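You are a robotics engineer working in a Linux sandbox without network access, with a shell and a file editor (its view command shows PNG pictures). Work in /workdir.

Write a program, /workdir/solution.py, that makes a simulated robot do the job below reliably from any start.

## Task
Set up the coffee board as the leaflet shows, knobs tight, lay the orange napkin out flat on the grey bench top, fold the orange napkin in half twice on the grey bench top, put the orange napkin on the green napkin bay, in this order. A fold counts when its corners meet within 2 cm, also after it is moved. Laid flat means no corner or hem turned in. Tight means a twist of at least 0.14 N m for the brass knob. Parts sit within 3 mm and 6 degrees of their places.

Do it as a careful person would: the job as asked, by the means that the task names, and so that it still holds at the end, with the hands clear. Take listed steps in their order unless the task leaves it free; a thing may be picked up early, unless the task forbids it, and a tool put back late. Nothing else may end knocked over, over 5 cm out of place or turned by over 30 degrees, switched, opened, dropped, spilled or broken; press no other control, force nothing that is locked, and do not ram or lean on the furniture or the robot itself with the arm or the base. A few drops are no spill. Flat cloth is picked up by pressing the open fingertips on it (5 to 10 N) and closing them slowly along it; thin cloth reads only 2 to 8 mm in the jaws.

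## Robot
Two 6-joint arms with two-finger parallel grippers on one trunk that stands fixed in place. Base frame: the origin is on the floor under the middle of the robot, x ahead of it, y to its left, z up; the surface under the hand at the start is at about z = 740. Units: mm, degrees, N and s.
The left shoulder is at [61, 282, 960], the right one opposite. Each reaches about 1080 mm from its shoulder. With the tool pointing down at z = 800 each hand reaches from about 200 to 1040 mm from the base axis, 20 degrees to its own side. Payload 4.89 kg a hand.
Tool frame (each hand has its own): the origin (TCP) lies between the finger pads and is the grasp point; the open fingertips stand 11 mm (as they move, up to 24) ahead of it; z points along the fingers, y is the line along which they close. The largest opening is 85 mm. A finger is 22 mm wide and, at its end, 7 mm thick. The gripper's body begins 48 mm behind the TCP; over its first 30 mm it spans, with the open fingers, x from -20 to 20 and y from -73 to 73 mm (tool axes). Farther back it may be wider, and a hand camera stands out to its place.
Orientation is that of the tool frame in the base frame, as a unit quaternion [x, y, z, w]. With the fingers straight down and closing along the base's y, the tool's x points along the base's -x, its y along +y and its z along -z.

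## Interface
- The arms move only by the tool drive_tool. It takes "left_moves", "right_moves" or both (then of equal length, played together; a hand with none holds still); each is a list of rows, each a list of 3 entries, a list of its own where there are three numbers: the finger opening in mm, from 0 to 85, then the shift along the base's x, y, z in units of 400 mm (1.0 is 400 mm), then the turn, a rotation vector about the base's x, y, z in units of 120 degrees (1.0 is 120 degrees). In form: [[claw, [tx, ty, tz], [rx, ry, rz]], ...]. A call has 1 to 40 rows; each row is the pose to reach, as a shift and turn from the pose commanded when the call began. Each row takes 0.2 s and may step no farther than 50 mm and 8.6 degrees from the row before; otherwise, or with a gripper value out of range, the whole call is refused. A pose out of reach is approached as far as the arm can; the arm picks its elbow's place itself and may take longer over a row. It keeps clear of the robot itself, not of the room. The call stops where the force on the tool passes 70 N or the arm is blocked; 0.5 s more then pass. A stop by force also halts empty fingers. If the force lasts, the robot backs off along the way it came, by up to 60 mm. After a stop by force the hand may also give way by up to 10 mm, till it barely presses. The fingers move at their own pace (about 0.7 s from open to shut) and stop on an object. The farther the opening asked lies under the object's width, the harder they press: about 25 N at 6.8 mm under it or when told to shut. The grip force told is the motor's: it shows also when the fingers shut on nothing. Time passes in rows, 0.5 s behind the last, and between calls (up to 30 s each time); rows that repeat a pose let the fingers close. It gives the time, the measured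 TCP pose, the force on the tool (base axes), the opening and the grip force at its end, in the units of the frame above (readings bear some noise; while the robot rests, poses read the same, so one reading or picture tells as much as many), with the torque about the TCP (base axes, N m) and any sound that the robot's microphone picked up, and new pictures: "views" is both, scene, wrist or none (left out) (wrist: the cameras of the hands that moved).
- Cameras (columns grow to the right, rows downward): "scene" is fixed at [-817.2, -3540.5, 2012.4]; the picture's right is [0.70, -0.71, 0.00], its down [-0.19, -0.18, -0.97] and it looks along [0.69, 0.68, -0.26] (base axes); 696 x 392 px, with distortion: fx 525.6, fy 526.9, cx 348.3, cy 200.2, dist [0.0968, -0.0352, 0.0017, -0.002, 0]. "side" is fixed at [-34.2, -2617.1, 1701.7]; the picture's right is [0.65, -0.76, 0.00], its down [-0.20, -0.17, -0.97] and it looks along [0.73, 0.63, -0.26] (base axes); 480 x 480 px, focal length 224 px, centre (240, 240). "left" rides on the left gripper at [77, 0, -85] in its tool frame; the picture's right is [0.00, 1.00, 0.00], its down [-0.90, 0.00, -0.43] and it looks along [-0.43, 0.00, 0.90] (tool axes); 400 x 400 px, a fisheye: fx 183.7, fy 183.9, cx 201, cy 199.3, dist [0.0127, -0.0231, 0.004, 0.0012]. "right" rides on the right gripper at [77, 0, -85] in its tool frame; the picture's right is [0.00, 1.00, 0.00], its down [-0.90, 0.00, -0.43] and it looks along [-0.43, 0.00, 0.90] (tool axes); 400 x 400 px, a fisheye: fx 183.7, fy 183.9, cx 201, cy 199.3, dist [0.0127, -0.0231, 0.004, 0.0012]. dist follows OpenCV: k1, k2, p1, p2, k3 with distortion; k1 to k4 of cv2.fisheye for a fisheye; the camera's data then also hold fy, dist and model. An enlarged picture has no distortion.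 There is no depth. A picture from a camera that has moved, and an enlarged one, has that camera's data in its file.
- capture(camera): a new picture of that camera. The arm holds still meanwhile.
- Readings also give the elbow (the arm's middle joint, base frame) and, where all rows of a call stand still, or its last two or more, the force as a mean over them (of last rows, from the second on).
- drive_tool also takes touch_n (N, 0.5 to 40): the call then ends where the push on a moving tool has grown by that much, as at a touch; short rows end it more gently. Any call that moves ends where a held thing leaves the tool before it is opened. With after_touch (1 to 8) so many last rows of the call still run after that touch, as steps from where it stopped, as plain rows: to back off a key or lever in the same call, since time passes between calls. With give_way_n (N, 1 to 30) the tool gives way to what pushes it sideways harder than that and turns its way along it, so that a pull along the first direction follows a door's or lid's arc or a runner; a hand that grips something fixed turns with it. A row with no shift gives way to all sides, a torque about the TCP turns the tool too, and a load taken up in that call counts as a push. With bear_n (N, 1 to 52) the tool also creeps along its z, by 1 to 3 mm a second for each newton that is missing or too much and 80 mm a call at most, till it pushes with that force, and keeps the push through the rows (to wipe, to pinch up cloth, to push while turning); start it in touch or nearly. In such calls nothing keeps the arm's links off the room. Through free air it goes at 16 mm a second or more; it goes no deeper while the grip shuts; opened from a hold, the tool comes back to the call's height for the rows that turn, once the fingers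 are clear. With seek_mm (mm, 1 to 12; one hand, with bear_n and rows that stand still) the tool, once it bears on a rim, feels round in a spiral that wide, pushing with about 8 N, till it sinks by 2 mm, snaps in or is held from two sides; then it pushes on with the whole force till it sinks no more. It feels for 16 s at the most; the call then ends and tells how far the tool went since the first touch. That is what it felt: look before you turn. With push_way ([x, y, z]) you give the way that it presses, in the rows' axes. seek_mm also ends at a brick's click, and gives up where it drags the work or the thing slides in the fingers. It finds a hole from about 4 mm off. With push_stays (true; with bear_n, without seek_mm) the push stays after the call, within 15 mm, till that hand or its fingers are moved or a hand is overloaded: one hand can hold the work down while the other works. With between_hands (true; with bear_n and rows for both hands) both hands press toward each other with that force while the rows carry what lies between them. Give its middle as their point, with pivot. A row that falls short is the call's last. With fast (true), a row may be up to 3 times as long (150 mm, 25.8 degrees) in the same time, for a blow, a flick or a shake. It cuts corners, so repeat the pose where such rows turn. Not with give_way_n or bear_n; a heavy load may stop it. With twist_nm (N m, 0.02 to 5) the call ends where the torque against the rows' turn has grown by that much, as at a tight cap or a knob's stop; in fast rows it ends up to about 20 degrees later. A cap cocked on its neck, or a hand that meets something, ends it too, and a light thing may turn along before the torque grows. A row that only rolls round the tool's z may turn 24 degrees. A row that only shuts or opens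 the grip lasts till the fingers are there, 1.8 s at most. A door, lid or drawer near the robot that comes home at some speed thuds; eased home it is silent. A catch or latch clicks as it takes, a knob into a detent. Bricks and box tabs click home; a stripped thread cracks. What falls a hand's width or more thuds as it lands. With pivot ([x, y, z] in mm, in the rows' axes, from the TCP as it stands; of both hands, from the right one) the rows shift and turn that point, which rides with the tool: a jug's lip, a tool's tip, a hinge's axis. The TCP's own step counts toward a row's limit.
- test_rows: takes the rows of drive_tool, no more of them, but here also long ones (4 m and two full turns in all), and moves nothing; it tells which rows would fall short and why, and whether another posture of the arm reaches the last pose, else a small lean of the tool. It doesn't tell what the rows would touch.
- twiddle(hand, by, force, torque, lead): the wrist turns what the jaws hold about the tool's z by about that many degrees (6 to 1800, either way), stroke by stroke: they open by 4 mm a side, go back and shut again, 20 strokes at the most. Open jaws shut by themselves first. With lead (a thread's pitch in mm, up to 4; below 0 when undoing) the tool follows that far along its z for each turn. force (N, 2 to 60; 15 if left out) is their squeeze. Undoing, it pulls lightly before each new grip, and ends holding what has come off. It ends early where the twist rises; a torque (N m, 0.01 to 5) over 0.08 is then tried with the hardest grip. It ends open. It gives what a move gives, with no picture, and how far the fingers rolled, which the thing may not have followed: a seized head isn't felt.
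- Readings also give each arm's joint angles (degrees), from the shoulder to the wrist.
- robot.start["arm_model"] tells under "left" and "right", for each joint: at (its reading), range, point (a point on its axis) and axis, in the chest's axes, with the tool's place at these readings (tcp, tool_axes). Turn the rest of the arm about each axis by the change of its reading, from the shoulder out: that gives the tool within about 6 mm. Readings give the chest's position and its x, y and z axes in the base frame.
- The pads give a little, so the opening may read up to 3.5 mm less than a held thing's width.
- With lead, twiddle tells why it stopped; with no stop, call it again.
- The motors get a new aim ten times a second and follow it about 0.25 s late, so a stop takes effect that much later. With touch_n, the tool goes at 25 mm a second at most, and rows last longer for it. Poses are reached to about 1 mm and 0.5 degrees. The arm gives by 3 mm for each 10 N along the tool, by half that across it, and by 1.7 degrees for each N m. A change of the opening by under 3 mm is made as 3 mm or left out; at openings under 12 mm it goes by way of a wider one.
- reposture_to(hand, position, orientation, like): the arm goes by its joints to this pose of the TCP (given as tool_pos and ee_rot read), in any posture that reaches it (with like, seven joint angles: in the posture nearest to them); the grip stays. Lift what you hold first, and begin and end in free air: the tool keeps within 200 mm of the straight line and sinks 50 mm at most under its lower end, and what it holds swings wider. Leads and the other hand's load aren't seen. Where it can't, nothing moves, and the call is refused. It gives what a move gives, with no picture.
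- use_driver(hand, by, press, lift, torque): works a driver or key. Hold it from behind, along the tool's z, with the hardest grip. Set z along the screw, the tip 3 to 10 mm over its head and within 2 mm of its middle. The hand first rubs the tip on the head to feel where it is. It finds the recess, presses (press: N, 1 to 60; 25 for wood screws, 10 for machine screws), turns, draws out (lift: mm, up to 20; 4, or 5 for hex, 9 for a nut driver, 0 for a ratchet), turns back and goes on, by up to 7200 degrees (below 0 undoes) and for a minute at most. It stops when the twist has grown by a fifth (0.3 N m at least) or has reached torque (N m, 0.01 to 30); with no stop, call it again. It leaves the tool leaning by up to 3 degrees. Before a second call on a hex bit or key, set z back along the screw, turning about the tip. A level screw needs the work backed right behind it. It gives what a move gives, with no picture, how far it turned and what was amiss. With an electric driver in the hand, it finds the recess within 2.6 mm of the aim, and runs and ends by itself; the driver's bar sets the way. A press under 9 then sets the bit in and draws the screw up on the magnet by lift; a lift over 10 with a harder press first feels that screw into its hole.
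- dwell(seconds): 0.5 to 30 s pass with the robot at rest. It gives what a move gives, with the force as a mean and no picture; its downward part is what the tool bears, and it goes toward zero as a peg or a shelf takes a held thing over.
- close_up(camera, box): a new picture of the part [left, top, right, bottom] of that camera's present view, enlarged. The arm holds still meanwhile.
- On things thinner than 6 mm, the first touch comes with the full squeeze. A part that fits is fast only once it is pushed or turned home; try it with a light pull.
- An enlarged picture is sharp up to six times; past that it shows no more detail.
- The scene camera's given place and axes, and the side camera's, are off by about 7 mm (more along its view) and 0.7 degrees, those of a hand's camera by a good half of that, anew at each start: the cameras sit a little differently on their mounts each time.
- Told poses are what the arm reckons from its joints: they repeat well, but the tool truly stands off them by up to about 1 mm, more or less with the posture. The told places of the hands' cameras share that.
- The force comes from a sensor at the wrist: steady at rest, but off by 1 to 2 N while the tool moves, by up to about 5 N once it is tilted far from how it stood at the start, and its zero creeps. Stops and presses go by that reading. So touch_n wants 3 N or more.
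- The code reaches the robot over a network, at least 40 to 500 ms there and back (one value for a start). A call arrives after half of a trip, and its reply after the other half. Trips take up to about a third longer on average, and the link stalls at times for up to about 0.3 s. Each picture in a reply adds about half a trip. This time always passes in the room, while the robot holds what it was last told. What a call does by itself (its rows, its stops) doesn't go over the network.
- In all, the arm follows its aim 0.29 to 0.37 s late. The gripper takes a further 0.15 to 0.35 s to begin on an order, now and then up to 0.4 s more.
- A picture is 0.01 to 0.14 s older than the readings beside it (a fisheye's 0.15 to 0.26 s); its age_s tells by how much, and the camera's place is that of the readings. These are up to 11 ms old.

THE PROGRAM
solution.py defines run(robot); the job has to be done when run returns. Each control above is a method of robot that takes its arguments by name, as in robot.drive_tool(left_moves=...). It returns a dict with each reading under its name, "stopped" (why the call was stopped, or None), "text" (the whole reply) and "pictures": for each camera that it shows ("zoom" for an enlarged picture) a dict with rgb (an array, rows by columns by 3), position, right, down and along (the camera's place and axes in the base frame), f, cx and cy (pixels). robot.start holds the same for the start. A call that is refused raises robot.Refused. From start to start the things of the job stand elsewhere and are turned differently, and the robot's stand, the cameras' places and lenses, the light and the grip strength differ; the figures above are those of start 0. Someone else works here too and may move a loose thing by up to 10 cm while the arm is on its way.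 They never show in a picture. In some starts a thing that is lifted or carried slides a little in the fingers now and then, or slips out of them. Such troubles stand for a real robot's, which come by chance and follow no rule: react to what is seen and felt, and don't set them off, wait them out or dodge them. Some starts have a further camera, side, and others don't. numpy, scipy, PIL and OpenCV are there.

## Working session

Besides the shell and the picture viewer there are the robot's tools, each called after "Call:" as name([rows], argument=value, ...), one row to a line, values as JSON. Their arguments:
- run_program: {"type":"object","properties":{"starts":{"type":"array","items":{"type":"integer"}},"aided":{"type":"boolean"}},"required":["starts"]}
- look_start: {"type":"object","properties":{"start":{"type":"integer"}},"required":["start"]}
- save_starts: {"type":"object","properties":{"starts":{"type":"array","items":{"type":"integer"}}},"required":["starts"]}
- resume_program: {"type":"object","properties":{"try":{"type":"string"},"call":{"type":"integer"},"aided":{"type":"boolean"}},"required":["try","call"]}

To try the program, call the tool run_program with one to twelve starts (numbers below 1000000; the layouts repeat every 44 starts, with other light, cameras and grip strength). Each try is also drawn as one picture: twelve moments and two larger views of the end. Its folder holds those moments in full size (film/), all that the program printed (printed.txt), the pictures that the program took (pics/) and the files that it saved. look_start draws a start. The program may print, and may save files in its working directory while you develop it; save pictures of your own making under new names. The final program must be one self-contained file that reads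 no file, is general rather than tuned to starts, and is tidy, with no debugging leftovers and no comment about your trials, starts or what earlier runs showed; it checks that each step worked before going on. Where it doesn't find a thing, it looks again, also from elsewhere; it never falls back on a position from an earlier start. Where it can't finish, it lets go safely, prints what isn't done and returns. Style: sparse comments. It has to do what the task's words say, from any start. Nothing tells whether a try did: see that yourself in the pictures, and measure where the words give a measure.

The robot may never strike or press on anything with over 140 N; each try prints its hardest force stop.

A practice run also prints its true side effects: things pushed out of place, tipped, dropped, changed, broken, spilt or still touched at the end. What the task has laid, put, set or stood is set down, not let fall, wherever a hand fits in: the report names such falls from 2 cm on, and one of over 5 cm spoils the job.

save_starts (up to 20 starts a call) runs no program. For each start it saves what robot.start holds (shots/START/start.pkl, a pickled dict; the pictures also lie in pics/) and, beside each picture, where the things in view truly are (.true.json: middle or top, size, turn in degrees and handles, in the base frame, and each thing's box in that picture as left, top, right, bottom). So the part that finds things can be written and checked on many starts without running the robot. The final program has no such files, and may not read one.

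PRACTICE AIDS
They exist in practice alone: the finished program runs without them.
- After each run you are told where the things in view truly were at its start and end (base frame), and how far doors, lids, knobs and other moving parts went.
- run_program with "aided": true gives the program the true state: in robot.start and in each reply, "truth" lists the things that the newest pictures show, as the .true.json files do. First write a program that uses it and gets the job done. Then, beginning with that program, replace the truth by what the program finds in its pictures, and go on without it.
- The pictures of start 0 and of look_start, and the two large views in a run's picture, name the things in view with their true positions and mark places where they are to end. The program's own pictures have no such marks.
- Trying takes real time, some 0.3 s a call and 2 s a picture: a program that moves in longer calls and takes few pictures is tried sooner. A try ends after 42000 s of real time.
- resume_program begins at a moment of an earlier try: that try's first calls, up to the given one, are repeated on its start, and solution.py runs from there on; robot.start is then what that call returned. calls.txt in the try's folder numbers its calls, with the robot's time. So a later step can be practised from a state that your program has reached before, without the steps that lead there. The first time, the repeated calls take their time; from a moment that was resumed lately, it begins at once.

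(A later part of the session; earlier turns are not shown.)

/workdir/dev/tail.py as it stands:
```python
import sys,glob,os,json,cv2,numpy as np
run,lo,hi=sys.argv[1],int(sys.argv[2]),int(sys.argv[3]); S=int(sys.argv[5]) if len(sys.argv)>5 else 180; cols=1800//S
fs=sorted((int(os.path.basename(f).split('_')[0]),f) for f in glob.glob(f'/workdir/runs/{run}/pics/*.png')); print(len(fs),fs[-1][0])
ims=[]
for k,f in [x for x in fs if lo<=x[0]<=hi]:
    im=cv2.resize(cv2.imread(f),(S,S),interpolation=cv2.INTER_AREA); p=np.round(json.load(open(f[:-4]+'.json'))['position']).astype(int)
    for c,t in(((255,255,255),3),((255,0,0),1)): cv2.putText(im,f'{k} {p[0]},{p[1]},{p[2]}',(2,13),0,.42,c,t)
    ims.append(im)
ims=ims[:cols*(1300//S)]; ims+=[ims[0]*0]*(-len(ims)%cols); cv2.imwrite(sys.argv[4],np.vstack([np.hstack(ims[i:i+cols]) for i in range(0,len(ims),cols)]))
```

View /workdir/dev/m2.png

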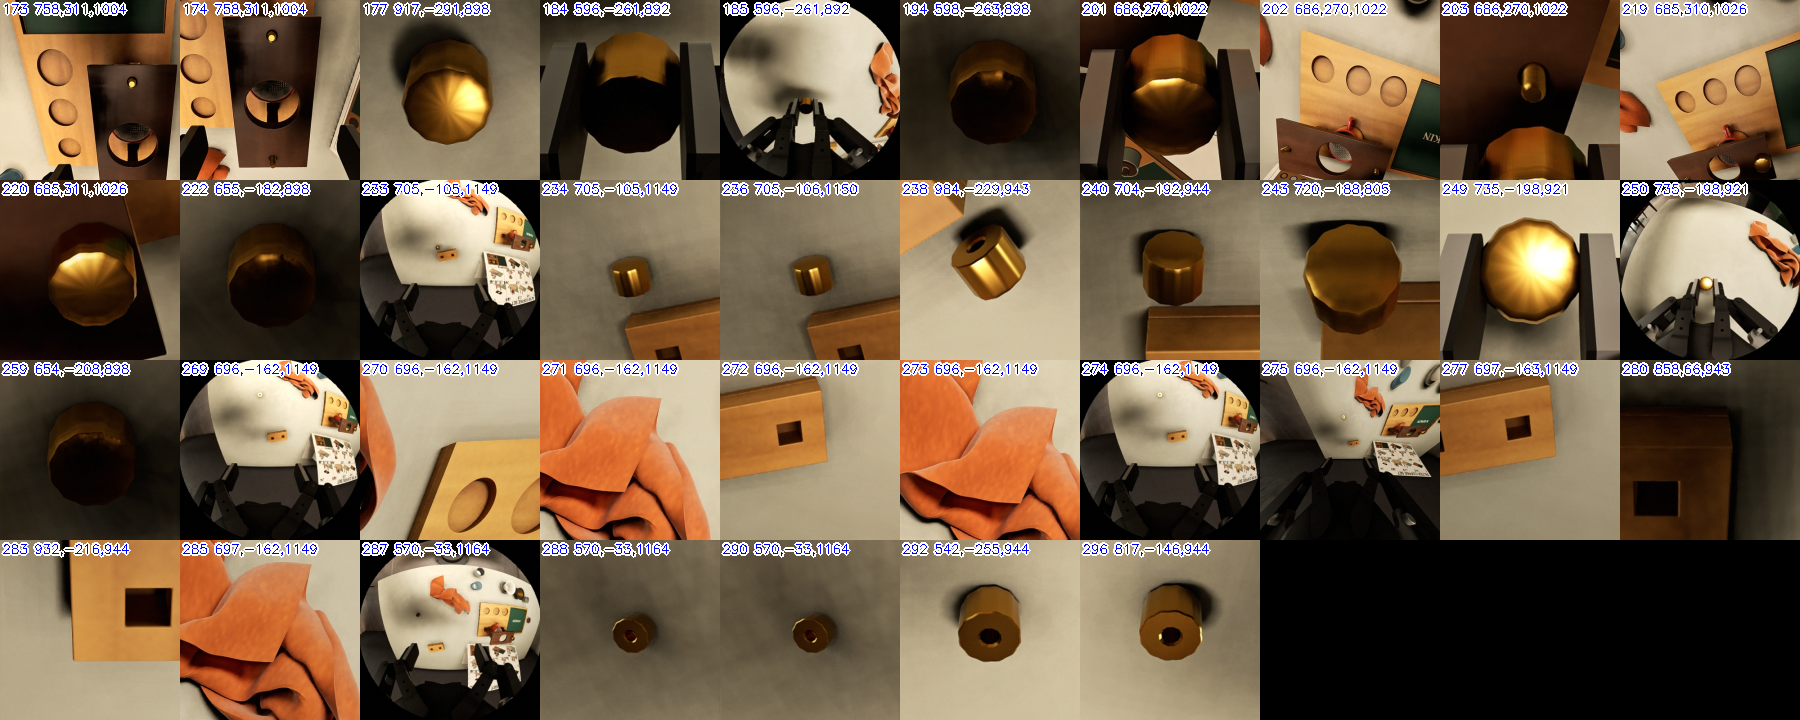

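```bash
cd /workdir && sed -n 60,102p src/e_scene.py; sed -n 1,183p src/f_search.py
```

```text
    climb = (view.eye - points) * ((60 - loop[:, 1]) / (view.eye[2] - points[..., 2]))[..., None]
    seen = view.shows(points) & np.all([norm((points + s * climb - pos)[..., :2]) > 30 for s in np.linspace(0, 1, 6)], 0)
    sides = [np.roll(red, by, 0) for by in (-7, 7)]
    contrast = (np.clip(red - (np.maximum(*sides) + np.mean(sides, 0)) / 2, -0.1, 0.3) * seen).sum(1) / np.maximum(seen.sum(1), 6)
    log('   handle', yaws[contrast.argmax()], contrast.max(), np.sort(contrast[np.abs(wrap(yaws - yaws[contrast.argmax()])) > 15])[-1])  #dev
    return [Place(pos, yaws[contrast.argmax()] + by) for by in (0, -4, 4) if contrast.max() > 0.06]


def pinpoint(hand, kind, guess, reach, expected=False, view=None):
    """The exact place of a thing that should stand near the guess, or None."""
    turns = range(0, 360, 45) if kind is MUG else (0,)
    view = view or close_up(hand, [kind.hull(guess * Place(np.zeros(3), turn), reach / 2 + 3) for turn in turns])
    if guess.lean > 12 or kind.upright is not kind:
        place = fit(kind.edges, guess, [view], [1.5, 1.5, 0.3, 0.5, 0.5, 2], axes=Place(kind.middle(guess)))
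        keep('lying', view, (place.pos, place.rot.as_quat(), kind.name))  #dev
        log('   lying', place.pos - guess.pos, support(kind.edges, place, view))  #dev
        return place if support(kind.edges, place, view) > 0.4 else None
    extent = norm(kind.points[:, :2]).max()
    pitch = max(1.0, extent / 70)
    corners = view.lift(view.project(kind.hull(guess, reach + 14)), BENCH)
    corners = np.clip(corners, guess.pos - 500, guess.pos + 500)
    chart = Chart(view, Grid(corners.min(0), corners.max(0), pitch))
    spread = np.degrees(min(reach / extent, 0.75))
    yaws = guess.yaw + np.linspace(-spread, spread, 9) if kind.period else [guess.yaw]
    _, place = chart.search(kind, Grid.around(guess.pos, reach, pitch), guess.pos[2], yaws, 1)[0]
    slack, reaches = doubt(kind, lean=1.0 * (kind is POST)), np.array([2, 1.2, 0.7, 0.5]) * pitch

    def best(starts):
        return max((fit(kind.edges, start, [view], slack, reaches) for start in starts),
                   key=lambda place: support(kind.edges, place, view), default=None)

    place = best([place, Place(guess.pos, guess.yaw)])
    if kind is MUG:
        place = best(by_handle(view, place.pos))
    if kind is LID and guess.pos[2] > BENCH + 20:
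        slack = doubt(kind, rise=0.5, lean=3)
        place = best([place, guess] + [Place(place.pos + 3 * UP, Rot.from_rotvec(8 * axis, degrees=True))
                                       for axis in ring(np.zeros(3), 1, 6) if guess.lean < 3])
    return place if place and borne_out(kind, place, view, expected) else None


class Scene:
    AREA = Grid((400, -480), (1120, 880), 3.0)
# ---------------------------------------------------------------- finding what has fallen or been moved

def sphere(kind, middle):
    """Points that take in a thing with this middle, however it lies."""
    reach = np.hypot(norm(kind.points[:, :2]).max(), kind.height / 2) * 1.3 + 8
    return np.r_[ring(middle, reach), ring(middle + 0.6 * reach * UP, 0.8 * reach)]


def perched(kind, middle):
    """Whether a thing with this middle must lie on top of other parts."""
    return middle[2] > BENCH + 14 + kind.height / 2 + kind.radius


def buried(scene, kind, middle):
    """Whether a thing with this middle would lie within another; the bridge can, with a post through its hole."""
    return scene.inside(middle, scene.all(POST) if kind.upright is BRIDGE else ()) and not perched(kind, middle)


def refit(kind, views, place, shift=(0, 0, 0), turn=(0, 0, 0)):
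    """Fits the thing in all its freedoms, after nudging it about its middle; gives its support and place."""
    centre = Place(kind.middle(place), heading(place.axis))
    start = centre * Place(shift, Rot.from_rotvec(turn, degrees=True)) * centre.inverse() * place
    reaches = np.minimum((4, 2.5, 1.5, 1), max(kind.radius, kind.height / 2) / 5)
    place = fit(kind.edges, start, views, doubt(kind, 3, 5, 3, 5), reaches, Place(kind.middle(start), start.rot))
    singly = [fit(kind.edges, place, [view], doubt(kind, 0.5, 0.5, 0.5, 0.5), (1, 0.5)) for view in views]
    score = np.mean([support(kind.edges, own, view) for own, view in zip(singly, views)])
    for own, view in zip(singly, views) if kind.upright.marks else ():
        marks = own.world(np.concatenate([mark(own.local(view.eye)) for mark in kind.upright.marks]))
        if len(marks) and score > 0.5:
            score += 0.5 / len(views) * (match(view, marks, 0.7)[2].mean() - 0.55)
    return score - 0.12 * (place.lean > 100 and kind.upright not in (KNOB, POST)), place  # pots fall foot first


def likeliest(pairs):
    return max(pairs, key=lambda pair: pair[0])


def polish(kind, views, starts):
    """The best fit near any of these places, with its support."""
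    pair, steps = likeliest(refit(kind, views, start) for start in starts), np.r_[np.eye(3), -np.eye(3)]
    for size in np.array([0.5, 0.25]) * min(kind.radius, 25):
        lying = pair[1].lean > 15 and kind.upright is not BRIDGE
        pair = likeliest([pair] + [refit(kind, views, pair[1], size * step) for step in steps])
        turns = *(min(12, 700 / kind.height) * steps), (0, 180 * lying, 0), (0, 0, 90), (0, 0, -90)
        pair = likeliest([pair] + [refit(kind, views, pair[1], turn=turn) for turn in turns])
        if kind.upright is POST and lying:
            pair = likeliest([pair, refit(kind, views, pair[1], (-20, 0, 0), (0, 180, 0))])
    return pair


def any_pose(kind, views, middle, hints=()):
    """How a thing lies that has its middle near this point, and how well the views bear that out."""
    areas = [np.clip(view.lift(view.project(sphere(kind, middle)), BENCH), middle - 300, middle + 300) for view in views]
    charts = [Chart(view, Grid(area.min(0) - 20, area.max(0) + 20, 1.0)) for view, area in zip(views, areas)]
    found, region = [polish(kind, views, hints)] if hints else [], Grid.around(middle, 18 + kind.height / 3, 1.5)
    for lean in kind.upright.leans:
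        yaws = np.arange(0, 360 if lean % 180 else kind.period or 1, 6.7)
        levels = [BENCH] if lean else BENCH + np.array([0, 8, 16])
        if perched(kind, middle):
            levels = middle[2] - kind.middle(resting(kind, lean))[2] + np.array([-10, 0, 10])
        tries = [(kind, charts[0], yaws[k:k + 3]) for k in range(0, len(yaws), 3)]
        tries += [(kind.upright, chart, yaws) for chart in charts if not lean]
        found.append(polish(kind, views, [chart.search(model, region, z, sector, lean=lean)[0][1]
                                          for model, chart, sector in tries for z in levels]))
    log('   poses', middle.round(), [(round(float(s), 2), round(p.lean), round(heading(p.axis))) for s, p in found], 'colour', colouring(kind, likeliest(found)[1], views[0]))  #dev
    return likeliest(found)


def examine(scene, hand, kind, middle):
    """How a thing lies near this point after a look at both its ends, and how well the views bear that out."""
    views = [close_up(hand, sphere(kind, middle))]
    score, place = any_pose(kind, views, middle)
    keep('first', views[0], (place.pos, place.rot.as_quat(), kind.name))  #dev
    if score < 0.55 or colouring(kind, place, views[0]) < 0.25:
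        return 0.0, None
    middle = kind.middle(place)
    level = max(860, middle[2] + max(kind.height / 2, kind.radius) + 45)
    hull, lens = kind.hull(place), hand.rot.inv().apply(views[0].eye - hand.pos)
    for end in (place.yaw if kind.upright is BRIDGE else heading(place.axis)) + np.array([0, 180]):
        stands = []
        for yaw in end + np.array([0, 35, -35, 70, -70]):
            pos = within_reach(hand, at(middle - 70 * way(yaw), level), (yaw, 0))
            pos = within_reach(hand, pos + max(scene.headroom(body(hand, pos, (yaw, 0), 85)), 0) * UP, (yaw, 0))
            stands.append((scene.in_sight(pos + frame(yaw).apply(lens), hull) - abs(yaw - end) / 400, pos, (yaw, 0)))
        share, pos, turn = likeliest(stands)
        if share > 0.5 * scene.in_sight(views[0].eye, hull):
            travel(scene, hand, pos, turn, 85)
            view = close_up(hand, sphere(kind, middle))
            views += [view] * int(view.shows(hull).mean() > 0.7)
    sight = unit(views[0].eye - middle)
    score, place = any_pose(kind, views, middle, [Place(place.pos + by * sight, place.rot) for by in range(-24, 25, 4)])
    [keep('end', view, (place.pos, place.rot.as_quat(), kind.name)) for view in views[1:]]  #dev
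    return score * (kind.hull(place)[:, 2].min() > BENCH - 5 and not buried(scene, kind, kind.middle(place))), place


def strays(scene, hand, kind, spot):
    """Points round a spot at which a fallen thing may lie: on its level, the bare bench, the napkin, the board or anything low."""
    view = max(picture(hand), close_up(hand, ring(at(spot, BENCH), 205)), key=lambda view: view.focal[0])
    grid = Grid.around(spot, 300, 2.0)
    keep('strays', view)  #dev
    points = grid.points(BENCH)
    bench = (np.abs(points - scene.centre)[..., :2] < (370, 680)).all(-1)
    whole = Chart(view, grid, bench & view.shows(points))

    def likely(chart, centre, reach, z):
        found = [pair for lean in kind.upright.leans for pair in chart.search(kind, Grid.around(centre, reach, 3.0), z, lean=lean)]
        return [kind.middle(place) for score, place in sorted(found, key=lambda pair: -pair[0]) if score > 0.2]

    middles = likely(whole, spot, 70, spot[2] + 5)[:1] if spot[2] > BENCH + 35 else []
    free, cloth = scene.open_to(view, points), np.zeros(grid.shape, np.uint8)
    for cell in grid.cells(scene.cloth).astype(int):
        cv2.circle(cloth, cell[::-1].tolist(), 7, 1, -1)
    for seen, z, count in ((free & (cloth == 0), BENCH, 2), (free, BENCH + 4, 1),
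                           (scene.open_to(view, points, scene.all(BOARD)) & ~free, BENCH + 14, 2),
                           (scene.open_to(view, points, [thing for thing in scene.things if thing.kind.height < 30]), BENCH + 4, 1)):
        most = len(middles) + count
        for rough in likely(Chart(view, grid, bench & seen), spot, 220, z)[:5]:
            for middle in likely(whole, rough, 45, z)[:1] + [rough] if len(middles) < most else ():
                if all(norm(middle - other) > 25 for other in middles) and not buried(scene, kind, middle):
                    middles.append(middle)
                    log('   stray', middles[-1].round())  #dev
    return middles


def search(scene, kind, near):
    """The place of a thing that may stand or lie anywhere on the bench, or None; a doubtful find waits for a second look."""
    known, best = list(scene.things), (0.68 if kind is POST else 0.63, None)
    spots = sorted(scene.centre + dots((-190, 150), (-480, -160, 160, 480), 0), key=lambda spot: norm(spot - near))
    for spot in [near] + spots:
        hand = scene.bot.left if spot[1] > 60 else scene.bot.right
        look_over(scene, hand, spot)
        scene.scan(hand, [kind])
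        standing, scene.things = [thing.place for thing in scene.things[len(known):]], list(known)
        if standing and kind is not KNOB:
            return standing[0]
        for middle in map(kind.middle, standing) if standing else strays(scene, hand, kind.fallen, spot):
            look_over(scene, hand, spot)
            best = likeliest([best, examine(scene, hand, kind.fallen, middle)])
            if best[0] > 0.77:
                return best[1]
        if best[1] is not None and spot is not near:
            break
    return best[1]


def refind(scene, thing, riders=()):
    """Searches for a thing that is no longer where it was; the riders will have gone with it."""
    log('refind', thing.kind.name)  #dev
    kind, known = thing.kind.upright, scene.things
    if kind is POST:
        follow_holder(scene)
    scene.things = [other for other in known if other not in (thing, *riders)]
    try:
        place = search(scene, kind, at(kind.middle(thing.place), thing.place.pos[2]))
    finally:
        scene.things = known
    if place is None:
        raise Lost(f"the {kind.name} is not to be found on the bench")
    log(' found', kind.name, kind.middle(place), round(place.lean), round(heading(place.axis)), [(x['centre'], x['tilt']) for x in true(scene.bot, {v: k for k, v in _NM.items()}[kind.name])])  #dev
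    if norm(place.pos - thing.place.pos) > 15:
        thing.missed = []
    if place.lean < (2.5 if kind is BRIDGE else 8):
        foot = kind.middle(place) - kind.height / 2 * UP
        thing.kind, thing.place = kind, Place(at(foot, foot[2] if foot[2] > BENCH + 3 else BENCH), place.yaw)
    else:
        thing.kind, thing.place = kind if kind is POST else kind.fallen, place


def follow_holder(scene):
    """Looks whether the post holder has been moved, and with it the posts that stand in it."""
    holder, hand = scene.one(HOLDER), scene.bot.right
    before = holder.place
    posts = [post for post in scene.all(POST) if norm(before.local(post.place.pos)) < 35 and post.place.lean < 8]
    look_over(scene, hand, before.pos - [60, 0, 0])
    place = pinpoint(hand, HOLDER, before, 12, True)
    if place is None:
        refind(scene, holder, posts)
    else:
        holder.place = place
    holder.place = Place(holder.place.pos, before.yaw + wrap(holder.place.yaw - before.yaw, 180))
    for post in posts:
        post.place = holder.place * before.inverse() * post.place
```

View /workdir/runs/100_start190/film.png

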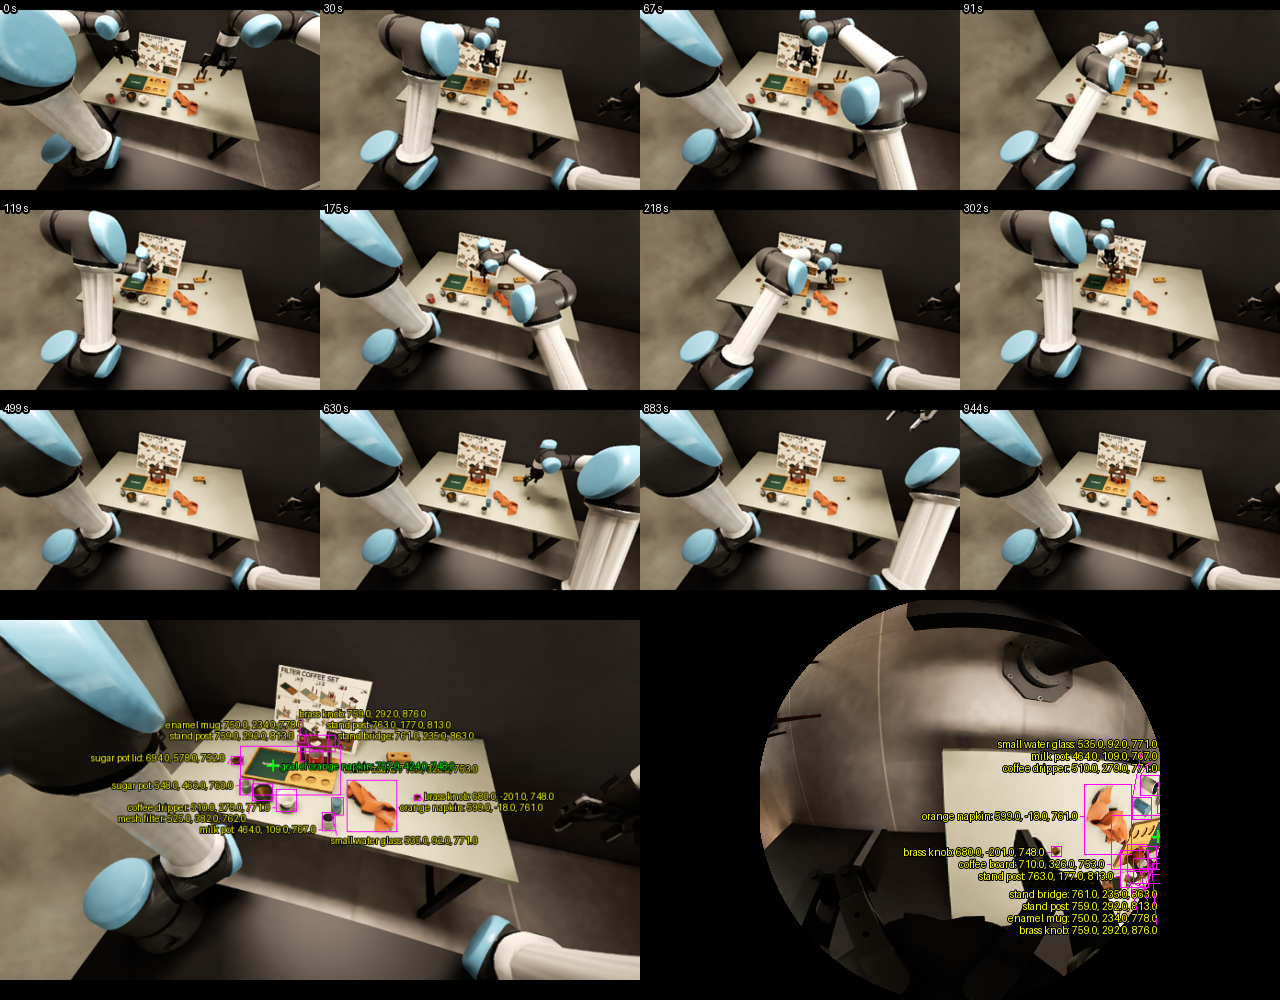

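```bash
cd /workdir && sed -n 250,272p runs/100_start190/calls.txt | tr '\n' ';'; echo; ls runs/100_start190/film; python3 dev/tail.py 100_start196 350 520 dev/m3.png
```

```text
250 624.7 s drive_tool;251 624.7 s close_up;252 629.9 s drive_tool;253 631.6 s drive_tool;254 631.7 s close_up;255 647.5 s drive_tool;256 649.5 s drive_tool;257 650.4 s drive_tool;258 657.9 s drive_tool;259 659.7 s drive_tool;260 660.6 s drive_tool;261 667.9 s drive_tool;262 669.7 s drive_tool;263 670.6 s drive_tool;264 678.4 s drive_tool;265 680.1 s drive_tool;266 681.0 s drive_tool;267 688.8 s drive_tool;268 690.8 s drive_tool;269 691.7 s drive_tool;270 699.1 s drive_tool;271 700.9 s drive_tool;272 701.8 s drive_tool;
00_0s.png
01_30s.png
02_67s.png
03_91s.png
04_119s.png
05_175s.png
06_218s.png
07_302s.png
08_499s.png
09_630s.png
10_883s.png
11_944s.png
340 834
```

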